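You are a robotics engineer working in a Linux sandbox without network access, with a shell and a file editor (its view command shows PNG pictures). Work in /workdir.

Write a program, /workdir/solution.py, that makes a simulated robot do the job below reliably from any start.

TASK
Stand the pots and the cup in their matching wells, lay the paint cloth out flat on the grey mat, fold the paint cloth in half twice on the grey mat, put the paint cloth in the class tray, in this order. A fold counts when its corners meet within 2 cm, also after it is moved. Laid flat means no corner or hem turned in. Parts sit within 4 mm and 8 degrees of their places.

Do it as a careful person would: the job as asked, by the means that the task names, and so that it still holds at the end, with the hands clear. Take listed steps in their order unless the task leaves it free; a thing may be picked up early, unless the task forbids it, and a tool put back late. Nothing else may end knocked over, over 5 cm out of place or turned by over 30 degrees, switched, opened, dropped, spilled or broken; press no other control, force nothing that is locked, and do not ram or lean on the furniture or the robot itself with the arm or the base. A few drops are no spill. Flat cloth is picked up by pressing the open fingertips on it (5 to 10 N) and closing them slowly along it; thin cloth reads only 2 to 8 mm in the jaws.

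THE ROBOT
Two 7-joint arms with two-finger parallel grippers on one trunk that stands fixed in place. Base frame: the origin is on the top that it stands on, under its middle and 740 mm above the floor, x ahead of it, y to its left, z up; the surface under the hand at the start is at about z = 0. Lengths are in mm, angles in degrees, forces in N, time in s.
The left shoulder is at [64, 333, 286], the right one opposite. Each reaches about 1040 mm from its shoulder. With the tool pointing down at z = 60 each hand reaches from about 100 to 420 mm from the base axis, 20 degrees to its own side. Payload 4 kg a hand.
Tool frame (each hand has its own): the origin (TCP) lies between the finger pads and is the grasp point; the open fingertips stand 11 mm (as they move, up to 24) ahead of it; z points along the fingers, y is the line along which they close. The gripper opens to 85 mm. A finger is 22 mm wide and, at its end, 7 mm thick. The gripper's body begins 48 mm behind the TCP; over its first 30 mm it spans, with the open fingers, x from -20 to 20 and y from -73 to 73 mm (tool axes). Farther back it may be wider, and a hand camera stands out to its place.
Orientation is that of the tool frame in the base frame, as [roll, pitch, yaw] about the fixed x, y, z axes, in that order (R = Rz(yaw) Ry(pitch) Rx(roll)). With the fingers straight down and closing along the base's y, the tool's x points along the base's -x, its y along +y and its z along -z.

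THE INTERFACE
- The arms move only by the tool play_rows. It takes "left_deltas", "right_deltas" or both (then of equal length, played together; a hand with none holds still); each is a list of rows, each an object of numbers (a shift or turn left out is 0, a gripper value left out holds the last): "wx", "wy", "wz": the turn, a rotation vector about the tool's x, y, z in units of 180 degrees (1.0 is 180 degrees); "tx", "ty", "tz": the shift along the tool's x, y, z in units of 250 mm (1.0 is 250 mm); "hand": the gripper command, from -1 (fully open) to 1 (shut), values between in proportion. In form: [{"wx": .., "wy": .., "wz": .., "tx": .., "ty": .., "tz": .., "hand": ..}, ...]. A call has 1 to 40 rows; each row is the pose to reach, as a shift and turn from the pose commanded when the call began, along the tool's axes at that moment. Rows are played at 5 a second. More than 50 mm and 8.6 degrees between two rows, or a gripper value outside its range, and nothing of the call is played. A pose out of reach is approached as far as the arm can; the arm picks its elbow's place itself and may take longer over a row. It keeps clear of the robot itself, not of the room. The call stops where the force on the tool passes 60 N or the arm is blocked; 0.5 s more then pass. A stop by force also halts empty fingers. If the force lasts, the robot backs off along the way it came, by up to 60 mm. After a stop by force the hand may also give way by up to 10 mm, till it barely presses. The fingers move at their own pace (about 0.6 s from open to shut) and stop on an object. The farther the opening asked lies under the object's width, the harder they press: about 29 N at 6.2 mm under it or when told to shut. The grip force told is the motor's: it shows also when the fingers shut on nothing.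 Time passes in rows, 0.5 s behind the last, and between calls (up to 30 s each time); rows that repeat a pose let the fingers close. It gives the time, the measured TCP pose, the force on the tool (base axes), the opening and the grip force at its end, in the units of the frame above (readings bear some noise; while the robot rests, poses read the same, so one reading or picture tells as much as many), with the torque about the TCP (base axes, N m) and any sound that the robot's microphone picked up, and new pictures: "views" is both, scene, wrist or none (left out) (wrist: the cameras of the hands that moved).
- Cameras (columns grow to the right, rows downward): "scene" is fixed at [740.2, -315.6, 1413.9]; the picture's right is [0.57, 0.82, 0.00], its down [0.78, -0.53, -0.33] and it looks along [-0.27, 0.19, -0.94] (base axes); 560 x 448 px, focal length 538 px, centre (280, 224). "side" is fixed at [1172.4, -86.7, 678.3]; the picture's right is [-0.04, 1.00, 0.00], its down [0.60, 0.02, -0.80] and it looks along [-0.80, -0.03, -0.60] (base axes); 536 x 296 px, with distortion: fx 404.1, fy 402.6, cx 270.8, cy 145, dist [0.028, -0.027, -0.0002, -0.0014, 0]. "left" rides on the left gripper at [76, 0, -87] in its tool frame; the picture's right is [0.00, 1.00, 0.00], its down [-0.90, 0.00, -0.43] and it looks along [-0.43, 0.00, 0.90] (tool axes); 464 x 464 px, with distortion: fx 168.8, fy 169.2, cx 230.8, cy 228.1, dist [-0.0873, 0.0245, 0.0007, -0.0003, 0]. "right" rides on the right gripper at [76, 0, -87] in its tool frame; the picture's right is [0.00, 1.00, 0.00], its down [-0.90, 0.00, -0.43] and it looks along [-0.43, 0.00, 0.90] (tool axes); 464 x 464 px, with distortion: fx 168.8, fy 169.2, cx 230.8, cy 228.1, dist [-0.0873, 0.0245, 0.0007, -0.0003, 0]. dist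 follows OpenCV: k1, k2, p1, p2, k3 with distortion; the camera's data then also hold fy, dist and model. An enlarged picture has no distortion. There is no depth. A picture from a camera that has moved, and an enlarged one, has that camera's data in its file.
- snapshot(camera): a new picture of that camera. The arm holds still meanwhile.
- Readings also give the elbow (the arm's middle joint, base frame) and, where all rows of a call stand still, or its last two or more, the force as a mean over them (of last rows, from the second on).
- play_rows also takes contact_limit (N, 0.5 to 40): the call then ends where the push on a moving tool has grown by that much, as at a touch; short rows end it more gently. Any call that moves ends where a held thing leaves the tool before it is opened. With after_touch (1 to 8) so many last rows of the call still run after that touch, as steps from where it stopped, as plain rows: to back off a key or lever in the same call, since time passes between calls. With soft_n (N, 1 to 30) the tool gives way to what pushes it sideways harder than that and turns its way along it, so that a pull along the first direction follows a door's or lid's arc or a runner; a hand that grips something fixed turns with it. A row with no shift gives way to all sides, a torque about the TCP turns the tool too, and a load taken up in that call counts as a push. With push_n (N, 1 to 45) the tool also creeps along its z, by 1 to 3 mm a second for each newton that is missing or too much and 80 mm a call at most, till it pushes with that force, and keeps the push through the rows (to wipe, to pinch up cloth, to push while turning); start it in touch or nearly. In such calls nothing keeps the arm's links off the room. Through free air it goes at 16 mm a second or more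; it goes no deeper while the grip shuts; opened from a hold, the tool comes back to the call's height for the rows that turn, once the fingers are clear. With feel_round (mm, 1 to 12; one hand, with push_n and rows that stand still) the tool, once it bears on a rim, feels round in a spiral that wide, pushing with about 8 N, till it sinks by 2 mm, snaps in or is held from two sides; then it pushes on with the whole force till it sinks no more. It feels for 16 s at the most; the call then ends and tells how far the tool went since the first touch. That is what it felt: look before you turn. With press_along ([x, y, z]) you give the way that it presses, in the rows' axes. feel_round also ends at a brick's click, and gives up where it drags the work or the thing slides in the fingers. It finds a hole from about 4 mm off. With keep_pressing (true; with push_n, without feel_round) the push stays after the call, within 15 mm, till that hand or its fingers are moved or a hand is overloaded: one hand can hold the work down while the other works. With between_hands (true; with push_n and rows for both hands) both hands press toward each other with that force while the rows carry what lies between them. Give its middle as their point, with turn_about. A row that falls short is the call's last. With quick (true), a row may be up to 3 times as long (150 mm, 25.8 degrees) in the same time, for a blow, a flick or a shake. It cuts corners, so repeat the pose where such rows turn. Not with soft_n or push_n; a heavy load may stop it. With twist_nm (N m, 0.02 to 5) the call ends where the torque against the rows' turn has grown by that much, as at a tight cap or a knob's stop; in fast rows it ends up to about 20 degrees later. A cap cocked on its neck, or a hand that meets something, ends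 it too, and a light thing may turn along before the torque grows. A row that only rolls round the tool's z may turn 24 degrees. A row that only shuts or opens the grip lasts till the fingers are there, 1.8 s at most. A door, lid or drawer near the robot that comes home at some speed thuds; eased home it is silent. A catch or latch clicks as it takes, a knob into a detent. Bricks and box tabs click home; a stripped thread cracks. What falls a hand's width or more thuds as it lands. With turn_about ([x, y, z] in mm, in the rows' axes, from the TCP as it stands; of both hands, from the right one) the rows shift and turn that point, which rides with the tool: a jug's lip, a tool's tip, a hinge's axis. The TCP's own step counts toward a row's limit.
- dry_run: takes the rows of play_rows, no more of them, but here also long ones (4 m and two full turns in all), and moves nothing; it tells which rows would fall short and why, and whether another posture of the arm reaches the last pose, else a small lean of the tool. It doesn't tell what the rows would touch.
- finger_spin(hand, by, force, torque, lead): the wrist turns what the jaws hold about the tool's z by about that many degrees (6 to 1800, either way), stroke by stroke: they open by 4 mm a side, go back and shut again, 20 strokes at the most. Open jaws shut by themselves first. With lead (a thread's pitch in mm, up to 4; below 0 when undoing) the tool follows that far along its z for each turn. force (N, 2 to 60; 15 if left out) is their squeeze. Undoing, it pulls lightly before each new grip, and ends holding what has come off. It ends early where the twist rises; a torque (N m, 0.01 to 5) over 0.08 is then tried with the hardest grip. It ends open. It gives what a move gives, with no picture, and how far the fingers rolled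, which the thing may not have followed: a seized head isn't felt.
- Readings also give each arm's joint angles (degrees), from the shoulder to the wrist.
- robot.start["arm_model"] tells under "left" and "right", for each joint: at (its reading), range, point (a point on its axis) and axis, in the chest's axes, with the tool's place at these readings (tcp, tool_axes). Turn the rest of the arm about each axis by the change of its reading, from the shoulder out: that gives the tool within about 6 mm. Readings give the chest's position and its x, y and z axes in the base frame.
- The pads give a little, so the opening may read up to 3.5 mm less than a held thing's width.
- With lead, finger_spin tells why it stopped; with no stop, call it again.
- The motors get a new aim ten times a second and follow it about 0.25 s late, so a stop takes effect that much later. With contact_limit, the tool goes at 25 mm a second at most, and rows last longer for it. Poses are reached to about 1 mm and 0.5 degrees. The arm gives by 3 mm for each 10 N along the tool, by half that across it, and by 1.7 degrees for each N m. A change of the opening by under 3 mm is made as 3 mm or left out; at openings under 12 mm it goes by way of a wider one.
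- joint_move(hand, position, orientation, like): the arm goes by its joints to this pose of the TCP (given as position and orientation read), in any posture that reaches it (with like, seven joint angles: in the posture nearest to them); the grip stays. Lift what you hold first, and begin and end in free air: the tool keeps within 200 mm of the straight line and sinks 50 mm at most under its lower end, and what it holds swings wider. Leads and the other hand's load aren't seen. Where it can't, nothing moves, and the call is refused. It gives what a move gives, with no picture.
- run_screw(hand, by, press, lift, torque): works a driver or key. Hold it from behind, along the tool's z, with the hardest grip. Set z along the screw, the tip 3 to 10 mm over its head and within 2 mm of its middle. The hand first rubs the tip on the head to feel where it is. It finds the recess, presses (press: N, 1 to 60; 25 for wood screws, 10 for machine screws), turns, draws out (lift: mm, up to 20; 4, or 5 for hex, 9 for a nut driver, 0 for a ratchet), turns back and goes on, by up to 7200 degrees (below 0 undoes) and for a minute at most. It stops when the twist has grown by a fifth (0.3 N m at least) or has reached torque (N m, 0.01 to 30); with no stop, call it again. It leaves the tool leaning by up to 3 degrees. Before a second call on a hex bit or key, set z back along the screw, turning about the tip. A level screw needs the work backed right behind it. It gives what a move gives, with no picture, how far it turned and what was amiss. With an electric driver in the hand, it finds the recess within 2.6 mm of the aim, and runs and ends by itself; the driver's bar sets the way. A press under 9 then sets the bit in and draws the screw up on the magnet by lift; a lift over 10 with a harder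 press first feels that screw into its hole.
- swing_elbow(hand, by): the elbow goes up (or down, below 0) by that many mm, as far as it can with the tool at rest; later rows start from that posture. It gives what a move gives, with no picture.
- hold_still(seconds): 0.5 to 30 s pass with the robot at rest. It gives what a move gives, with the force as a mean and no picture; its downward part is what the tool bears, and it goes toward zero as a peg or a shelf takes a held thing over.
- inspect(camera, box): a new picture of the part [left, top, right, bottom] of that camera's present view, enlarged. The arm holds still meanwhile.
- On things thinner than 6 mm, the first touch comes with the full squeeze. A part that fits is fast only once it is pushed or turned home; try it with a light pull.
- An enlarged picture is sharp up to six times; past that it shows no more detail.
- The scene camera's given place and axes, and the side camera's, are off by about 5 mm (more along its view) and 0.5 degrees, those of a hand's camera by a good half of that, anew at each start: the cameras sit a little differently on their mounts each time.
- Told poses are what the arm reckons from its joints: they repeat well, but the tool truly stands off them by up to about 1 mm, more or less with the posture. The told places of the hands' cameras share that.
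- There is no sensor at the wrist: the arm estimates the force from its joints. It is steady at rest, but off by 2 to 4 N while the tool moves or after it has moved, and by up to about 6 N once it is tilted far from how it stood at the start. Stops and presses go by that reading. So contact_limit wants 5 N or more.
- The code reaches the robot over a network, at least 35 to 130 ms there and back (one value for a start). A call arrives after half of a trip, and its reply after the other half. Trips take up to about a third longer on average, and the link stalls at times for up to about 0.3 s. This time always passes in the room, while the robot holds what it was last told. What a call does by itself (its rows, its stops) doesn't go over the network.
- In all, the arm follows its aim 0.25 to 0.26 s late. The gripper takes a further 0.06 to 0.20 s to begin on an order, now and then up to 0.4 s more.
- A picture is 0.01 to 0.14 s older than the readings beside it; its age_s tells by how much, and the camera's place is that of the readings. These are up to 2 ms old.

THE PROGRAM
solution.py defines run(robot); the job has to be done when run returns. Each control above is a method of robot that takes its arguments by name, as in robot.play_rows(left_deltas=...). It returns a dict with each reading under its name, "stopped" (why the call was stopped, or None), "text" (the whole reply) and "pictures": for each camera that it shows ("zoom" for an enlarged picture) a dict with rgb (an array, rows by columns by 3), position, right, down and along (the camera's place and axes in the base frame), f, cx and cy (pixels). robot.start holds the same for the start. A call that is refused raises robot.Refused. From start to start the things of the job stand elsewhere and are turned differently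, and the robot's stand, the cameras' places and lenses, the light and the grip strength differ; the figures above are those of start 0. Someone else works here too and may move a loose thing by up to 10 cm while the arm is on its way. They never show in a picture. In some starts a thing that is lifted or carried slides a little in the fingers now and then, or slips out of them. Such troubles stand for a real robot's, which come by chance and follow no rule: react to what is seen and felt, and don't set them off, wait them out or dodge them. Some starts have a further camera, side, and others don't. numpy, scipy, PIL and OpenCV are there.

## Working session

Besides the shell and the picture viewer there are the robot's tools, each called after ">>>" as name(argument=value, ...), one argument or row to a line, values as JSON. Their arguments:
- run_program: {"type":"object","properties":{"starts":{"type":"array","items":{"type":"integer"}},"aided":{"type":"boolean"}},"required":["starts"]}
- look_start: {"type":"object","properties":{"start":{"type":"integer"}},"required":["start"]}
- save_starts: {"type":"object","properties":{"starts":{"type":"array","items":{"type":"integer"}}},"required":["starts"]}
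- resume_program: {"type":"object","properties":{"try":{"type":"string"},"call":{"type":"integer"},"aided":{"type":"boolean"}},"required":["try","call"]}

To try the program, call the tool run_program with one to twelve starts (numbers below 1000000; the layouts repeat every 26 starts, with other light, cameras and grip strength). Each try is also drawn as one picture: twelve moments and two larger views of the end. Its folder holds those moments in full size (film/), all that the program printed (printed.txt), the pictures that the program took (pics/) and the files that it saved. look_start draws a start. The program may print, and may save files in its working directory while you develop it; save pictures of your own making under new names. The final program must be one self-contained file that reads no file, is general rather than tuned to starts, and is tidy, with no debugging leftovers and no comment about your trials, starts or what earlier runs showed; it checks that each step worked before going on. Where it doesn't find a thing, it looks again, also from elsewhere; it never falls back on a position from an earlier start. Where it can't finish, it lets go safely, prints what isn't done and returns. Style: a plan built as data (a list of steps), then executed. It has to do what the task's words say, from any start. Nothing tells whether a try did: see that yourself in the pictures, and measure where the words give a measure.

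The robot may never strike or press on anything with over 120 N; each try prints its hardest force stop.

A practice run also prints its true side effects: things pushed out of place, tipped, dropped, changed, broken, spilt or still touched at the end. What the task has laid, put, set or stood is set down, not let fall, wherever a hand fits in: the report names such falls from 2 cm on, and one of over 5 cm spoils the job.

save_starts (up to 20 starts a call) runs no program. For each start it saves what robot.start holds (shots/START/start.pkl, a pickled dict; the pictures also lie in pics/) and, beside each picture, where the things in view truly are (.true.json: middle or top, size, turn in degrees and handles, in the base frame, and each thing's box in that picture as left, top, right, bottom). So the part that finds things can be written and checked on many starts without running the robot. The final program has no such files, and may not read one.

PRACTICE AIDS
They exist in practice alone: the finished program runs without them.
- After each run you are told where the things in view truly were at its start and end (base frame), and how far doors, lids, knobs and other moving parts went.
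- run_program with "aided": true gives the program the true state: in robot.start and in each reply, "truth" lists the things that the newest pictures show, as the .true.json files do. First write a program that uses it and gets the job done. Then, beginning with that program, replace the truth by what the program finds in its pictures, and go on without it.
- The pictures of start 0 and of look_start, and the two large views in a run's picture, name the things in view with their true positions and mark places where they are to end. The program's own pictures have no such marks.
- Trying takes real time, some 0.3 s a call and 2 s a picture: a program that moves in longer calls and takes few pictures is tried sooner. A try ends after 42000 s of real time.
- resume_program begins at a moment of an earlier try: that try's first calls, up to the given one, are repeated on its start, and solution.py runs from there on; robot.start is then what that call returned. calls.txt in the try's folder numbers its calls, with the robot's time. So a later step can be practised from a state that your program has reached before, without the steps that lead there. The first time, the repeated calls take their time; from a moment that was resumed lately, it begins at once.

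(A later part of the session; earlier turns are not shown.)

View /workdir/v/a.png

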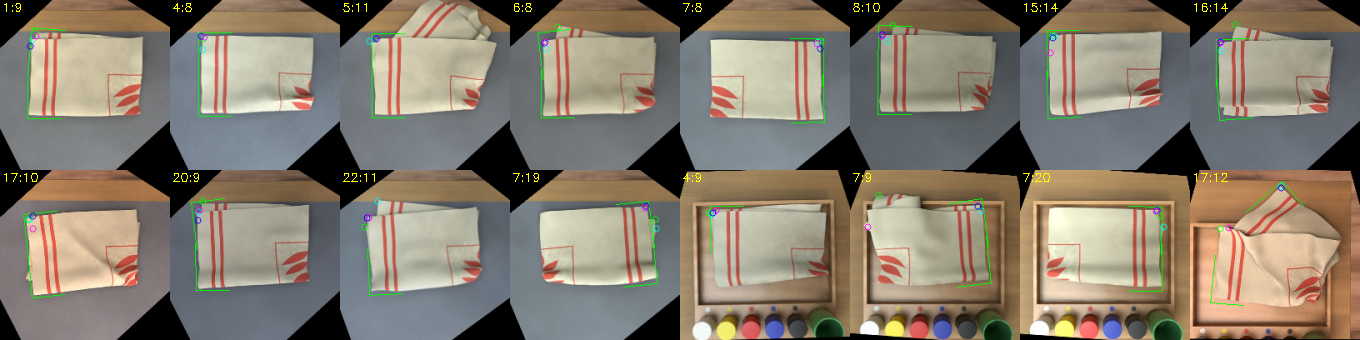

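```bash
cd /workdir; sed -n 64,80p runs/028_start13/calls.txt | cut -c1-110; grep -A12 '^FLAT' runs/028_start13/log.txt | grep -v 'plan\|dry' | cut -c1-200; for r in 029 030; do grep -v '^     \.\|plan\|dry' runs/${r}_start13/log.txt | cut -c1-150 | head -22; done
```

```text
64 171.2 s inspect
65 172.3 s dry_run
66 177.2 s play_rows
67 178.2 s play_rows
68 187.1 s play_rows
69 188.0 s play_rows
70 196.1 s play_rows
71 196.1 s snapshot
72 202.2 s play_rows
73 202.3 s snapshot
74 204.6 s play_rows
75 209.1 s play_rows
76 209.2 s inspect
77 209.8 s dry_run
78 214.9 s play_rows
79 215.8 s play_rows
80 224.7 s play_rows
FLAT 171.2 1.0 [394. 278. 391. 271.]
     . t=177.2 R1416 r:[379.5,124.2,69.2] F[-2,2,2] g50.5 q[54,47,-2,81,3,52,-56] l:[627.6,128.0,69.3] F[-1,-1,2] g50.5 q[34,55,30,70,-27,62,-3] 
     . t=178.2 R1420 r:[376.8,124.2,30.3] F[-1,-1,3] g50.5 q[54,50,-2,83,2,47,-56] l:[627.5,127.5,31.4] F[0,-1,3] g50.5 q[33,58,28,71,-28,58,-2] 
     . t=187.1 R1523 r:[377.8,126.7,25.9] F[0,0,5] g2.4 q[54,51,-2,82,2,46,-56] l:[627.9,128.3,25.4] F[0,-1,6] g2.7 q[33,58,28,71,-28,57,-2] 
PINCH 50.0 {'right': (2.4, 5), 'left': (2.7, 6)}
     . t=188.0 R1535 r:[377.4,125.3,54.1] F[-2,0,-1] g2.4 q[54,48,-2,82,2,50,-56] l:[626.8,128.4,54.0] F[0,-1,1] g2.7 q[33,55,28,71,-27,60,-3] 
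     . t=196.1 R1635 r:[735.0,-8.3,231.0] F[-3,0,0] g2.4 q[20,55,-20,38,18,71,58] l:[738.5,245.8,232.4] F[1,-1,2] g2.7 q[10,54,11,36,-9,86,-94] 
PEEK foldhang None ('[[729,249,26],[733,253,26],[757,-18,29],[709,-10,34]]', 0.09)
     . t=202.2 R1712 r:[459.3,-3.6,28.5] F[1,0,2] g2.4 q[28,49,-18,91,20,44,35] l:[461.7,244.7,26.9] F[0,-1,3] g2.7 q[17,38,8,114,-10,28,-93] 
PEEK foldlaid None ('[[640,259,1],[644,256,2],[642,-21,8],[639,-16,1]]', 0.49)
     . t=204.6 R1729 l:[447.6,245.1,85.7] F[0,0,0] g44.8 q[20,30,10,115,-8,36,-94] r:[445.9,-3.6,88.8] F[-1,0,0] g45.1 q[27,42,-21,91,18,50,35] 
[[649. 253.   1.]
 [654. 250.   2.]
 [641. -24.   7.]
 [638. -19.   2.]]
TRIAL 50 3.5 0 14 F 7.9 7.7 tipz 2.9 2.8 gap 3.5 before [274. 272.] drawn top,low [45. 38.]
TRIAL 66 7 -45 14 F 9.5 11.2 tipz 3.4 2.5 gap 4.9 before [266. 269.] drawn top,low [64. 66.]
       ! right hand out of reach, approached as far as the arm can: row 3 (row 3: joint 4 at its end (1 is at the shoulder); short by 12.0 mm and 0.0 
       ! right hand out of reach, approached as far as the arm can: row 1 (row 1: joint 4 at its end (1 is at the shoulder); short by 43.0 mm and 1.0 
TRIAL 50 7 45 14 F 1.5 -0.9 tipz 27.6 27.4 gap 0.0 before [270. 268.] drawn top,low [0. 0.]
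TRIAL 66 3.5 -20 14 F 10.2 8.1 tipz 3.2 3.0 gap 6.5 before [270. 268.] drawn top,low [75. 59.]
       ! right hand out of reach, approached as far as the arm can: row 2 (row 2: joint 4 at its end (1 is at the shoulder); short by 27.0 mm and 0.0 
       ! right hand out of reach, approached as far as the arm can: row 1 (row 1: joint 4 at its end (1 is at the shoulder); short by 30.0 mm and 0.0 
TRIAL 50 11 25 14 F 1.7 -0.8 tipz 26.0 26.6 gap 0.0 before [237. 252.] drawn top,low [0. 0.]
TRIAL 66 11 -60 14 F 16.7 14.3 tipz 2.6 2.6 gap 4.1 before [237. 252.] drawn top,low [32. 21.]
       ! right hand out of reach, approached as far as the arm can: row 3 (row 3: joint 4 at its end (1 is at the shoulder); short by 22.0 mm and 0.0 
       ! right hand out of reach, approached as far as the arm can: row 1 (row 1: joint 4 at its end (1 is at the shoulder); short by 24.0 mm and 1.0 
TRIAL 80 7 10 14 F 0.8 0.3 tipz 28.3 28.1 gap 0.0 before [244. 261.] drawn top,low [0. 0.]
       ! right hand out of reach, approached as far as the arm can: row 2 (row 2: joint 4 at its end (1 is at the shoulder); short by 37.0 mm and 1.0 
Traceback (most recent call last):
  File "solution.py", line 2017, in run
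    g.play({hand: [(pressed(pose, wide, k), wide) for k in (-10, -5, -2, -1)]})
    ~~~~~~^^^^^^^^^^^^^^^^^^^^^^^^^^^^^^^^^^^^^^^^^^^^^^^^^^^^^^^^^^^^^^^^^^^^^
TRIAL 62 12 0 14 lean [-12.   0.] press 8.0 F 5.8 11.8 13.7 tip off [3.1 2.  4.6] gap 6.5 before [274. 272.] drawn [88. 46.]
TRIAL 50 12 -50 14 lean [-12.   0.] press 6.1 F 8.1 12.1 11.4 tip off [ 4.4 -0.   4.3] gap 4.1 before [239. 273.] drawn [34. 38.]
TRIAL 74 12 45 14 lean [-18.   0.] press 6.1 F 8.1 11.3 9.6 tip off [1.5 1.6 5.6] gap 4.3 before [236. 253.] drawn [58. 35.]
TRIAL 62 18 -25 14 lean [-12.   0.] press 10.1 F 9.1 14.6 14.1 tip off [5.  1.3 4.6] gap 7.3 before [212. 235.] drawn [69. 45.]
TRIAL 50 18 25 14 lean [-18.   0.] press 13.0 F 5.5 16.1 15.1 tip off [5.2 3.7 5.7] gap 4.9 before [196. 238.] drawn [39. 45.]
TRIAL 62 7 -60 14 lean [-12.   0.] press 2.4 F 7.8 6.9 8.6 tip off [1.3 1.4 5.2] gap 8.4 before [205. 249.] drawn [32. 24.]
TRIAL 74 7 10 14 lean [-12.   0.] press 2.0 F 8.2 7.6 4.1 tip off [0.8 0.6 4.9] gap 3.5 before [215. 243.] drawn [91. 60.]
TRIAL 62 12 55 14 lean [-24.   0.] press 6.3 F 7.9 10.5 7.7 tip off [3.5 0.7 6.2] gap 4.3 before [207. 261.] drawn [41. 34.]
TRIAL 50 12 -5 55 lean [-12.   0.] press 4.8 F 9.7 12.1 8.7 tip off [1.7 0.6 4.4] gap 4.1 before [201. 263.] drawn [38. 51.]
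TRIAL 62 12 45 55 lean [-18.   0.] press 6.5 F 7.6 12.2 10.4 tip off [1.4 2.  6.6] gap 6.8 before [203. 257.] drawn [36. 33.]
TRIAL 74 12 -50 55 lean [-12.   0.] press 7.8 F 6.0 12.1 11.7 tip off [3.4 3.  4.2] gap 4.1 before [196. 256.] drawn [51. 53.]
TRIAL 62 18 20 55 lean [-12.   0.] press 11.4 F 7.5 16.1 15.1 tip off [3.3 5.2 4.8] gap 4.9 before [174. 232.] drawn [50. 57.]
TRIAL 62 7 -25 55 lean [-12.   0.] press 1.6 F 8.8 8.4 6.6 tip off [1.3 0.7 4.2] gap 4.1 before [181. 237.] drawn [52. 47.]
Traceback (most recent call last):
  File "solution.py", line 2023, in run
    overtime()
    ~~~~~~~~^^
  File "solution.py", line 1986, in overtime
    if time.time() - T0 > V.get('cap', 3000): raise Trouble('time')
                                              ^^^^^^^^^^^^^^^^^^^^^
<run_path>.Trouble: time
```

```bash
cd /workdir && ls && ls src && wc -l src/*.py
```

```text
build.sh
cd.py
cl.sh
corners.py
dev.py
ex.sh
fake.py
lg.py
looks.py
mont.py
pics
pin.py
runs
sh.sh
shots
sights.py
solution.py
src
st.py
start0
sum.sh
t1.py
t10.py
t11.py
t12.py
t13.py
t14.py
t15.py
t2.py
t3.py
t4.py
t5.py
t6.py
t7.py
t8.py
t9.py
tile.py
v
xr.sh
a_motion.py
b_camera.py
c_rigid.py
d_pots.py
e1.py
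e10.py
e11.py
e12.py
e13.py
e14.py
e15.py
e16.py
e17.py
e2.py
e3.py
e4.py
e5.py
e6.py
e7.py
e8.py
e9.py
f_sight.py
g_hands.py
g_work.py
h_plan.py
old_c_rigid.txt
old_d_pots.txt
old_f_hands.txt
old_f_hands2.txt
old_f_sight020.txt
old_g_hands020.txt
old_g_work020.txt
old_g_work033.txt
old_work027.txt
x_base.py
x_dev.py
x_lab.py
   263 src/a_motion.py
   121 src/b_camera.py
   244 src/c_rigid.py
   453 src/d_pots.py
    18 src/e1.py
    46 src/e10.py
   135 src/e11.py
    19 src/e12.py
    36 src/e13.py
    73 src/e14.py
    19 src/e15.py
    26 src/e16.py
    18 src/e17.py
    14 src/e2.py
    15 src/e3.py
     8 src/e4.py
   102 src/e5.py
    68 src/e6.py
   105 src/e7.py
    79 src/e8.py
   130 src/e9.py
   214 src/f_sight.py
   296 src/g_hands.py
   426 src/g_work.py
    58 src/h_plan.py
    61 src/x_base.py
    46 src/x_dev.py
    63 src/x_lab.py
  3156 total
```

```bash
cd /workdir && cat src/a_motion.py
```

```text
import collections
import copy
import functools
import itertools
import math

import cv2
import numpy as np
from scipy import ndimage, optimize
from scipy.spatial.transform import Rotation

HANDS = ("left", "right")
SHOULDER = {"left": np.array([60.0, 330.0, 286.0]), "right": np.array([60.0, -330.0, 286.0])}
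UPPER_ARM, FOREARM, WRIST_TO_TCP = 421.0, 314.0, 309.5
FINGERS_DOWN = np.diag([-1.0, 1.0, -1.0])
FULL_GAP = 85.0
ROWS_PER_S = 5


def norm(v):
    return float(np.linalg.norm(v))


def unit(v):
    v = np.asarray(v, float)
    return v / max(norm(v), 1e-9)


def heading(v):
    return math.degrees(math.atan2(v[1], v[0]))


def along(degrees):
    return np.array([math.cos(math.radians(degrees)), math.sin(math.radians(degrees))])


def cross(a, b):
    return np.array([a[1] * b[2] - a[2] * b[1], a[2] * b[0] - a[0] * b[2], a[0] * b[1] - a[1] * b[0]])


def wrap(degrees):
    return (degrees + 180.0) % 360.0 - 180.0


def at(xy, z):
    return np.array([xy[0], xy[1], z], float)


def tip_ahead(gap):
    """How far the fingertips stand ahead of the TCP at this opening."""
    return 24.3 - 57.2 * (1 - math.sqrt(1 - (gap / 114.3 - 0.09) ** 2))


class Pose:
    """A tool pose: the fingers point down, turned by yaw, then leant over.

    At yaw 0 the jaws close along y and the camera is on the -x side. Yaw is not wrapped, so
    that it also tells how the wrist is wound. lean is a level vector in degrees that points
    to where the wrist leans."""

    def __init__(self, p, yaw, lean=(0.0, 0.0)):
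        self.p, self.yaw, self.lean = np.array(p, float), float(yaw), np.array(lean, float)

    def axes(self):
        tilt = cv2.Rodrigues(np.radians([-self.lean[1], self.lean[0], 0.0]))[0]
        return tilt @ cv2.Rodrigues(np.radians([0.0, 0.0, self.yaw]))[0] @ FINGERS_DOWN

    def but(self, p=None, z=None, yaw=None, lean=None):
        p = self.p if p is None else p
        return Pose(p if z is None else at(p, z), self.yaw if yaw is None else yaw,
                    self.lean if lean is None else lean)

    def shifted(self, by):
        return self.but(p=self.p + by)

    def toward(self, other, share):
        return Pose(self.p + (other.p - self.p) * share, self.yaw + (other.yaw - self.yaw) * share,
                    self.lean + (other.lean - self.lean) * share)


def azimuth(hand, pose):
    return heading(pose.p - WRIST_TO_TCP * pose.axes[:, 2] - SHOULDER[hand])


def wound(hand, pose):
    """The same pose, with the winding of the yaw that the wrist's range allows."""
    base = azimuth(hand, pose)
    return pose.but(yaw=base + (pose.yaw - base) % 360.0)


def posture(hand, pose):
    """Joint angles with the elbow up, and the degrees to spare at the tightest joint."""
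    axes = pose.axes
    tool = axes[:, 2]
    reach = pose.p - WRIST_TO_TCP * tool - SHOULDER[hand]
    span = norm(reach)
    cosine = (span ** 2 - UPPER_ARM ** 2 - FOREARM ** 2) / (2 * UPPER_ARM * FOREARM)
    if abs(cosine) >= 1:
        return None, -abs(span - 490.0) / 5
    elbow = math.acos(cosine)
    shoulder = math.acos(reach[2] / span) - math.atan2(FOREARM * math.sin(elbow), UPPER_ARM + FOREARM * cosine)
    out = unit(at(reach, 0))
    side = cross([0, 0, 1], out)
    fore = out * math.sin(shoulder + elbow) + at((0, 0), math.cos(shoulder + elbow))
    hinge = unit(cross(fore, tool))
    twist = math.degrees(math.atan2(cross(side, hinge) @ fore, side @ hinge))
    bend = math.degrees(math.acos(np.clip(fore @ tool, -1, 1)))
    roll = math.degrees(math.atan2(cross(hinge, -axes[:, 1]) @ tool, -hinge @ axes[:, 1]))
    expected = heading(out) + 180.0 - pose.yaw
    roll = expected + wrap(roll - expected)
    sign = 1 if hand == "left" else -1
    joints = [-sign * heading(out), math.degrees(shoulder), 0.0, math.degrees(elbow), sign * twist, bend, sign * roll]
    spare = min(145 - joints[3], joints[3] - 12, 117 - bend, bend, 175 - abs(roll), 175 - abs(twist))
    return joints, spare


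def swing(hand, start, end):
    """Poses from start to end that take the wrist round the arm's base, with the lean turning along."""
    def polar(pose):
        wrist = (pose.p - WRIST_TO_TCP * pose.axes[:, 2] - SHOULDER[hand])[:2]
        lean = [pose.lean @ along(pose.yaw), pose.lean @ along(pose.yaw + 90)]
        return np.array([norm(wrist), heading(wrist), pose.p[2], pose.yaw, *lean])

    a, b = polar(start), polar(end)
    count = 1 + int(max(abs(b[1] - a[1]) / 15, abs(b[3] - a[3]) / 40))
    poses = []
    for k in range(1, count + 1):
        radius, bearing, z, yaw, ahead, aside = a + (b - a) * k / count
        pose = Pose((0, 0, 0), yaw, ahead * along(yaw) + aside * along(yaw + 90))
        wrist = SHOULDER[hand][:2] + radius * along(bearing)
        poses.append(pose.but(p=wrist + WRIST_TO_TCP * pose.axes[:2, 2], z=z))
    return poses


class Trouble(Exception):
    """A step that can't be done."""


class Rig:
    """Moves the two arms through poses in the base frame."""

    def __init__(self, robot):
        self.robot = robot
        self.now = robot.start
        self.aim = {}
        self.mount = {hand: np.zeros(6) for hand in HANDS}

    def call(self, name, **arguments):
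        reply = getattr(self.robot, name)(**arguments)
        if "left_position" in reply:
            self.now = reply
        return reply

    def pose(self, hand):
        axes = Rotation.from_euler("xyz", self.now[hand + "_orientation"], degrees=True).as_matrix()
        up = -axes[:, 2]
        pose = Pose(self.now[hand + "_position"], 0.0, unit(up[:2]) * math.degrees(math.acos(min(up[2], 1.0))))
        yaw = heading((pose.axes @ FINGERS_DOWN).T @ -axes[:, 0])
        roll = self.now[hand + "_joint angles"][6] * (1 if hand == "left" else -1)
        expected = azimuth(hand, pose.but(yaw=yaw)) + 180.0 - roll
        return pose.but(yaw=expected + wrap(yaw - expected))

    def gap(self, hand):
        return self.now[hand + "_finger_gap"]

    def origin(self, hand):
        """The commanded pose: the reading, unless the hand was left pressing on something."""
        return self.aim.get(hand) or self.pose(hand)

    def rows(self, hand, track):
        start = self.origin(hand)
        back = start.axes.T
        rows = []
        for pose, gap in track:
            shift = back @ (pose.p - start.p) / 250.0
            turn = Rotation.from_matrix(back @ pose.axes).as_rotvec() / math.pi
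            row = dict(zip(("tx", "ty", "tz", "wx", "wy", "wz"), map(float, [*shift, *turn])))
            if gap is not None:
                row["hand"] = float(np.clip(1 - 2 * gap / FULL_GAP, -1, 1))
            rows.append(row)
        return rows

    def play(self, tracks, pressing=False, **options):
        """Plays a (pose, gap) for each row; returns why it was stopped, or None."""
        for first in range(0, len(next(iter(tracks.values()))), 40):
            parts = {hand: track[first:first + 40] for hand, track in tracks.items()}
            reply = self.call("play_rows", **{h + "_deltas": self.rows(h, t) for h, t in parts.items()}, **options)
            for hand, part in parts.items():
                self.aim[hand] = part[-1][0] if pressing and not reply["stopped"] else None
            trace(self, tracks)  #D
            if reply["stopped"]:
                return reply["stopped"]
        return None

    def tracks(self, ways, speed, gap=None, turn_rate=40.0):
        """Rows through each hand's list of poses, with the hands in step."""
        here = {hand: self.origin(hand) for hand in ways}
        tracks = {hand: [] for hand in ways}
        for stage in zip(*ways.values()):
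            goal = dict(zip(ways, stage))
            seconds = max(max(norm(goal[h].p - here[h].p) / speed,
                              math.hypot(goal[h].yaw - here[h].yaw, norm(goal[h].lean - here[h].lean)) / turn_rate)
                          for h in ways)
            count = max(1, math.ceil(seconds * ROWS_PER_S))
            for hand in ways:
                tracks[hand] += [(here[hand].toward(goal[hand], (k + 1) / count), gap) for k in range(count)]
            here = goal
        return tracks

    def move(self, ways, speed=220.0, gap=None, rest=0, **options):
        ways = {hand: way if isinstance(way, list) else [way] for hand, way in ways.items()}
        tracks = self.tracks(ways, speed, gap)
        return self.play({hand: track + track[-1:] * rest for hand, track in tracks.items()}, **options)

    def jump(self, hand, pose, like=None):
        """Goes by the joints to a pose, with the elbow up."""
        self.call("joint_move", hand=hand, position=[float(v) for v in pose.p],
                  orientation=[float(v) for v in Rotation.from_matrix(pose.axes).as_euler("xyz", degrees=True)],
                  like=[float(v) for v in (like or posture(hand, pose)[0])])
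        self.aim[hand] = None

    def reset_elbow(self, hand, pose, limit=22):
        """If the elbow has wandered to the side, goes to a pose in free air with it up again."""
        if abs(self.now[hand + "_joint angles"][2]) < limit:
            return False
        here = self.pose(hand)
        self.move({hand: here.but(z=max(here.p[2], 220))})
        try:
            self.jump(hand, pose)
        except self.robot.Refused as why:
            log("   jump refused", why)  #D
            return False
        trace(self, [hand], "elbow")  #D
        return True

    def reachable(self, ways):
        """Whether the robot itself finds every pose of these ways in reach and clear of its body."""
        rows = {hand + "_deltas": self.rows(hand, [(pose, None) for pose in way]) for hand, way in ways.items()}
        try:
            text = self.call("dry_run", **rows)["text"]
            log("   dry:", text[:150])  #D
            return "fall short" not in text
        except self.robot.Refused as why:
            log("   dry refused", why)  #D
            return False

    def view(self, camera):
        """The camera's picture from the last call, or else a new one."""
        picture = (self.now.get("pictures") or {}).get(camera)
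        return self.as_view(camera, picture or self.call("snapshot", camera=camera)["pictures"][camera])

    def as_view(self, camera, picture):
        return View(picture, self.gap(camera)).remounted(self.mount[camera]) if camera in HANDS else View(picture)

    def zoom(self, camera, centre, radius):
        """An enlarged picture of a circle on the table."""
        view = self.view(camera)
        pixels = view.pixels([at(centre + radius * along(turn), 0) for turn in range(0, 360, 30)])
        size = view.rgb.shape[1::-1]
        box = np.clip([pixels.min(axis=0), pixels.max(axis=0)], 0, size).round().astype(int).ravel().tolist()
        return self.as_view(camera, self.call("inspect", camera=camera, box=box)["pictures"]["zoom"])
```

```bash
cd /workdir && cat src/g_hands.py
```

```text
TIP = tip_ahead(0)
RIDGE_RAISE = 15.0
Pinch = collections.namedtuple("Pinch", "xy across force gap scoops waits", defaults=(8.0, 50.0, False, False))
Move = collections.namedtuple("Move", "cost pinches paths note", defaults=(None,))
Plan = collections.namedtuple("Plan", "cost poses ways move")


class Mishap(Exception):
    """Something that went wrong with the cloth and is put right by starting afresh."""


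class NoWay(Mishap):
    """A move that the arms can't make."""


def tip_pose(point, yaw, lean):
    pose = Pose((0, 0, 0), yaw, lean)
    return pose.but(p=point - TIP * pose.axes[:, 2])


def tip_of(pose):
    return pose.p + TIP * pose.axes[:, 2]


def pressed(pose, gap, depth):
    """The pose with the fingertips, at this opening, that much lower than the shut ones were."""
    return pose.shifted((TIP - tip_ahead(gap)) * pose.axes[:, 2] - depth * UP)


def easy(hand, pose):
    """Whether the arm reaches the pose with room to move on in any direction."""
    joints, spare = posture(hand, pose)
    return spare > 9 and joints[3] > 34


def eased(hand, point, yaw, apart=(0.0, 0.0)):
    """The pose with the fingertips at a point that leans as little as the arm's joints allow, or None.

    An upright upper arm lets the elbow wander, so that is worth some more lean."""
    outward, found = unit(point[:2] - SHOULDER[hand][:2]), None
    for lean in sorted(range(-72, 49, 6), key=abs):
        pose = tip_pose(point, yaw, apart + lean * outward)
        if found and abs(lean) > norm(found.lean - apart) + 20:
            break
        if easy(hand, pose):
            if posture(hand, pose)[0][1] > 5:
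                return pose
            found = found or pose
    return found


def raised(hand, pose, height=110.0):
    """The pose with the fingertips lifted to at least this height."""
    tip = tip_of(pose)
    return pose if tip[2] > height else eased(hand, at(tip, height), pose.yaw, pose.lean) or pose.but(z=height + TIP)


def leans_apart(points):
    """How each of two hands that work close together leans away from the other."""
    if len(points) < 2:
        return {hand: np.zeros(2) for hand in points}
    between = (points["left"][:2] - points["right"][:2])
    lean = unit(between) * np.clip((230 - norm(between)) / 6, 0, 20)
    return {"left": lean, "right": -lean}


def follow(starts, paths):
    """Each hand's poses along its path of (fingertip point, turn since the start), or None."""
    ways = {hand: [] for hand in paths}
    for stage in zip(*paths.values()):
        aparts = leans_apart({hand: point for hand, (point, _) in zip(paths, stage)})
        for hand, (point, turn) in zip(paths, stage):
            ways[hand].append(eased(hand, point, starts[hand].yaw + turn, aparts[hand]))
            if ways[hand][-1] is None:
                return None
    return ways


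def camera_over(hand, place, height, aside=(0.0, 0.0)):
    """Poses in which the hand's camera looks down on a place, from that far to the side of it."""
    outward = unit(place - SHOULDER[hand][:2])
    slant = unit(aside) * math.degrees(math.atan2(norm(aside), height))
    options = []
    for lean, turn, beyond in itertools.product(range(-40, 31, 10), (180, 130, 230, 90, 270), range(-210, 141, 70)):
        pose = Pose((0, 0, 0), heading(outward) + turn, slant + lean * outward)
        pose = pose.but(p=at(place + aside + beyond * outward, height) - pose.axes @ CAMERA_ON_TOOL)
        if easy(hand, pose):
            upright = max(10 - posture(hand, pose)[0][1], 0)
            options.append((3 * abs(lean) + 0.2 * abs(turn - 180) + abs(beyond) + 20 * upright, pose))
    return [pose for _, pose in sorted(options, key=lambda option: option[0])]


class ClothHands:
    """Pinches cloth with one hand or both, carries it and lets it go."""

    def __init__(self, rig):
        self.rig = rig
        self.held = set()
        self.pinning = set()
        self.posts = ROBOT_POSTS
        self.tray = None

    def tip(self, hand):
        return tip_of(self.rig.pose(hand))

    def approach(self, goals):
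        """Ways through the air to these poses; a hand that is neither sent nor busy goes out of the way."""
        ways = {}
        for hand in set(HANDS) - self.held - self.pinning:
            here, goal = self.rig.pose(hand), goals.get(hand, PARK[hand])
            if hand in goals or norm(here.p - goal.p) > 30:
                lifted = raised(hand, here)
                ways[hand] = [lifted] + swing(hand, lifted, raised(hand, goal)) + [goal]
        count = max(map(len, ways.values()), default=0)
        return {hand: way[:-1] + way[-1:] * (count + 1 - len(way)) for hand, way in ways.items()}

    def go(self, ways, **options):
        """Moves along the ways; a stop, or cloth that has left the fingers, is a mishap."""
        stopped = ways and self.rig.move(ways, **options)
        lost = {hand for hand in self.held if self.rig.gap(hand) < 0.35}
        self.held -= lost
        if lost or stopped:
            raise Mishap(f"the cloth left the {lost.pop()} hand" if lost else stopped)

    def hover(self, hand, place, height):
        """Brings the hand's camera over a place, clear of the other hand."""
        self.reset_elbows()
        keeper, aside = self.rig.pose(other(hand)), np.zeros(2)
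        if other(hand) in self.held:
            aside = unit(place - keeper.p[:2]) * max(230 - norm(place - keeper.p[:2]), 0)
        for pose in camera_over(hand, place, height, aside):
            if other(hand) not in self.held or room_between(pose, keeper) > 50:
                return self.go(self.approach({hand: pose}), gap=FULL_GAP, rest=1, views="wrist")
        raise NoWay("no hand can look at the cloth")

    def look(self, hand, place, radius):
        self.hover(hand, place, 60 + 1.55 * radius)
        view = self.rig.zoom(hand, place, radius)
        self.reset_elbows()
        return view

    def reset_elbows(self, limit=50):
        """A free arm whose elbow has wandered far to the side goes out of the way and takes it up again."""
        for hand in set(HANDS) - self.held:
            if abs(self.rig.now[hand + "_joint angles"][2]) > limit:
                self.go(self.approach({hand: PARK[hand]}))
                self.rig.reset_elbow(hand, PARK[hand], limit)

    def pinch_pose(self, hand, pinch, yaw, apart):
        """The pose in which both fingertips bear alike, or None. In a scoop, the rear one stands beside the cloth."""
        least, ground = apart @ along(yaw), Tray.FLOOR * self.tray.holds(pinch.xy)
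        for tilt in sorted(range(-48, 49, 6), key=lambda tilt: abs(tilt - least)):
            point = at(pinch.xy, ground + 11 * abs(math.sin(math.radians(tilt))) + 2 * pinch.scoops)
            pose = wound(hand, tip_pose(point, yaw, tilt * along(yaw) - 6 * pinch.scoops * along(pinch.across)))
            if easy(hand, pose) and clearance(pose, pinch.gap, self.posts) > 8:
                return pose
        return None

    def plan(self, moves):
        """The easiest of these moves that the robot can play, if need be with its elbows set right."""
        moves = sorted(moves, key=lambda move: move.cost)
        plan = self.easiest(moves, 0)
        if moves and not plan:
            self.reset_elbows(12)
            plan = self.easiest(moves, 150)
        if not plan:
            raise NoWay("the hands found no way to take the cloth")
        return plan

    def easiest(self, moves, leeway):
        plans = []
        for move in moves:
            if len(plans) >= 6 and move.cost > sorted(plan.cost for plan in plans)[2] + leeway:
                break
            places = {hand: move.pinches[hand].xy if hand in move.pinches else self.tip(hand) for hand in move.paths}
            for sides in itertools.product((-90, 90), repeat=len(move.pinches)):
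                poses = {hand: self.pinch_pose(hand, pinch, pinch.across + side, leans_apart(places)[hand])
                         for (hand, pinch), side in zip(move.pinches.items(), sides)}
                starts = {hand: poses.get(hand, self.rig.pose(hand)) for hand in move.paths}
                ways = None if None in poses.values() else follow(starts, move.paths)
                if ways:
                    strain = self.strain({hand: [starts[hand]] + ways[hand] for hand in ways})
                    plans.append(Plan(move.cost + strain, poses, ways, move))
        failed = collections.Counter()
        for plan in sorted(plans, key=lambda plan: plan.cost):
            start = tuple((hand, *pose.p.round(), round(pose.yaw)) for hand, pose in plan.poses.items())
            if plan.cost < 1000 and failed[start] < (3 if start else 12) and failed.total() < 12:
                log("  plan", len(plans), round(plan.cost), round(plan.move.cost), plan.move.note, {h: (round(p.yaw), p.lean.round().tolist()) for h, p in plan.poses.items()})  #D
                if self.playable(plan):
                    return plan
                failed[start] += 1
        return None

    def playable(self, plan):
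        before = self.approach({hand: pose.shifted(45 * UP) for hand, pose in plan.poses.items()})
        counts = [max(map(len, part.values()), default=0) for part in (before, plan.ways)]
        whole = {}
        for hand in {*before, *plan.ways}:
            way = before.get(hand, [self.rig.pose(hand)] * counts[0]) or [self.rig.pose(hand)]
            way = way + [plan.poses.get(hand, way[-1])]
            whole[hand] = way + plan.ways.get(hand, way[-1:] * counts[1])
        count = min(map(len, whole.values()))
        return self.rig.reachable({hand: way[-count:] for hand, way in whole.items()})

    def strain(self, ways):
        """What speaks against these ways: leans, far turns of the wrists, and hands or arms in each other's way."""
        cost = 0.0
        for hand, way in ways.items():
            cost += norm(way[0].lean) + np.mean([norm(pose.lean) for pose in way]) + norm(way[-1].lean)
            cost += 0.05 * abs(way[0].yaw - self.rig.pose(hand).yaw)
            cost += 0.3 * max(max(-pose.p[1] * np.sign(SHOULDER[hand][1]) + 0.3 * pose.p[2] for pose in way) - 300, 0)
            cost += 0.3 * max(max(abs(pose.yaw - azimuth(hand, pose) - 180) for pose in way) - 120, 0)
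        if len(ways) == 2:
            pairs = list(zip(ways["left"], ways["right"]))
            cost += 0.5 * max(max(right.p[1] - left.p[1] + 40 for left, right in pairs), 0)
            room = min(room_between(*pair) for pair in pairs)
            cost += max(50 - room, 0) + 1000 * (room < 8)
        return cost

    def pinch(self, plan):
        """Makes the planned pinches; one that waits takes the ridge that the other hand has raised."""
        pinches = plan.move.pinches
        wide = max(pinch.gap for pinch in pinches.values())
        self.go(self.approach({hand: pose.shifted(45 * UP) for hand, pose in plan.poses.items()}), gap=wide)
        first = {hand: pose for hand, pose in plan.poses.items() if not pinches[hand].waits}
        self.close(first, pinches, wide)
        if len(first) < len(pinches):
            self.go({hand: pose.shifted(RIDGE_RAISE * UP) for hand, pose in first.items()}, speed=60)
            self.close({hand: pose for hand, pose in plan.poses.items() if hand not in first}, pinches, wide)

    def close(self, poses, pinches, wide):
        """Presses the open fingertips on the cloth and closes them along it. In a scoop, the front one stands still."""
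        rig, tracks = self.rig, {}
        stopped = rig.play({hand: [(pressed(pose, wide, depth), wide) for depth in (-25, -12, -6, -2, 1, 2, 2, 2)]
                            for hand, pose in poses.items()}, pressing=True)
        if stopped:
            raise Mishap(stopped)
        for hand, pose in poses.items():
            pinch = pinches[hand]
            depth = 2 + np.clip(0.6 * (pinch.force - rig.now[hand + "_ft_force"][2]), -1, 8)
            log("   press", hand, rig.now[hand + "_ft_force"][2], round(depth, 1))  #D
            creep = at(along(pinch.across), 0) * pinch.scoops / 2
            tracks[hand] = [(pressed(pose, gap, depth).shifted(creep * (wide - max(gap, 8))), gap)
                            for gap in (wide, wide, *np.linspace(wide, 13, round(wide / 7))[1:], 0, 0)]
        self.held |= set(tracks)
        stopped = rig.play(tracks, pressing=True)
        log("PINCH", wide, {h: (rig.gap(h), round(rig.now[h + "_ft_force"][2])) for h in tracks})  #D
        if stopped:
            raise Mishap(stopped)
        self.go({})

    def carry(self, plan, first, last=None, **options):
        self.go({hand: way[first:last] for hand, way in plan.ways.items()}, **options)

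    def stretch(self, limit):
        """Moves the hands apart till the cloth between them is taut; returns their distance."""
        between = self.tip("left") - self.tip("right")
        step = unit(between) * max(limit - norm(between), 2) / 2
        self.rig.move({hand: self.rig.pose(hand).shifted(sign * step) for hand, sign in zip(HANDS, (1, -1))},
                      speed=25, contact_limit=6)
        self.go({})
        return norm(self.tip("left") - self.tip("right"))

    def release(self, hands, forward=(0.0, 0.0), wide=45):
        """Opens the fingers and tips the pleat over to the front."""
        self.held -= set(hands)
        steps = [(0, 0, 20), (0, 1, wide), (0, 2, wide), (8, 8, wide), (14, 25, wide), (14, 60, wide)]
        self.rig.play({hand: [(self.rig.pose(hand).shifted(at(np.multiply(forward, away), up)), gap)
                              for away, up, gap in steps] for hand in hands})

    def pin(self, hand, place, shift):
        """Presses the shut fingertips on the cloth; returns the way along which they can draw it by this shift."""
        path = [(at(place + share * shift, 0), 0) for share in (0, 0.5, 1)]
        starts = [wound(hand, Pose(at(place, TIP), self.rig.pose(hand).yaw + turn)) for turn in (0, 40, -40, 90, -90)]
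        for ways in filter(None, (follow({hand: start}, {hand: path}) for start in starts)):
            way = [pose.shifted((np.abs(pose.axes[2, :2]) @ (11, 7) - 1.8) * UP) for pose in ways[hand]]
            self.go(self.approach({hand: way[0].shifted(12 * UP)}), gap=0)
            self.go({hand: way[0]}, speed=25, pressing=True)
            self.pinning.add(hand)
            return way[1:]
        raise NoWay("the hands found no way to draw the cloth")

    def draw(self, ways):
        """Draws the pinned cloth along the table and lifts the fingertips off it."""
        self.go(ways, speed=70, rest=1, pressing=True)
        self.pinning.clear()
        self.go({hand: [way[-1].shifted(up * UP) for up in (10, 50)] for hand, way in ways.items()})


def room_between(left, right):
    """The least room between the two hands."""
    balls = hand_balls(50)
    centres = [pose.p + balls[:, :3] @ pose.axes.T for pose in (left, right)]
    return float((np.linalg.norm(centres[0][:, None] - centres[1], axis=2) - balls[:, 3:] - balls[:, 3]).min())
```

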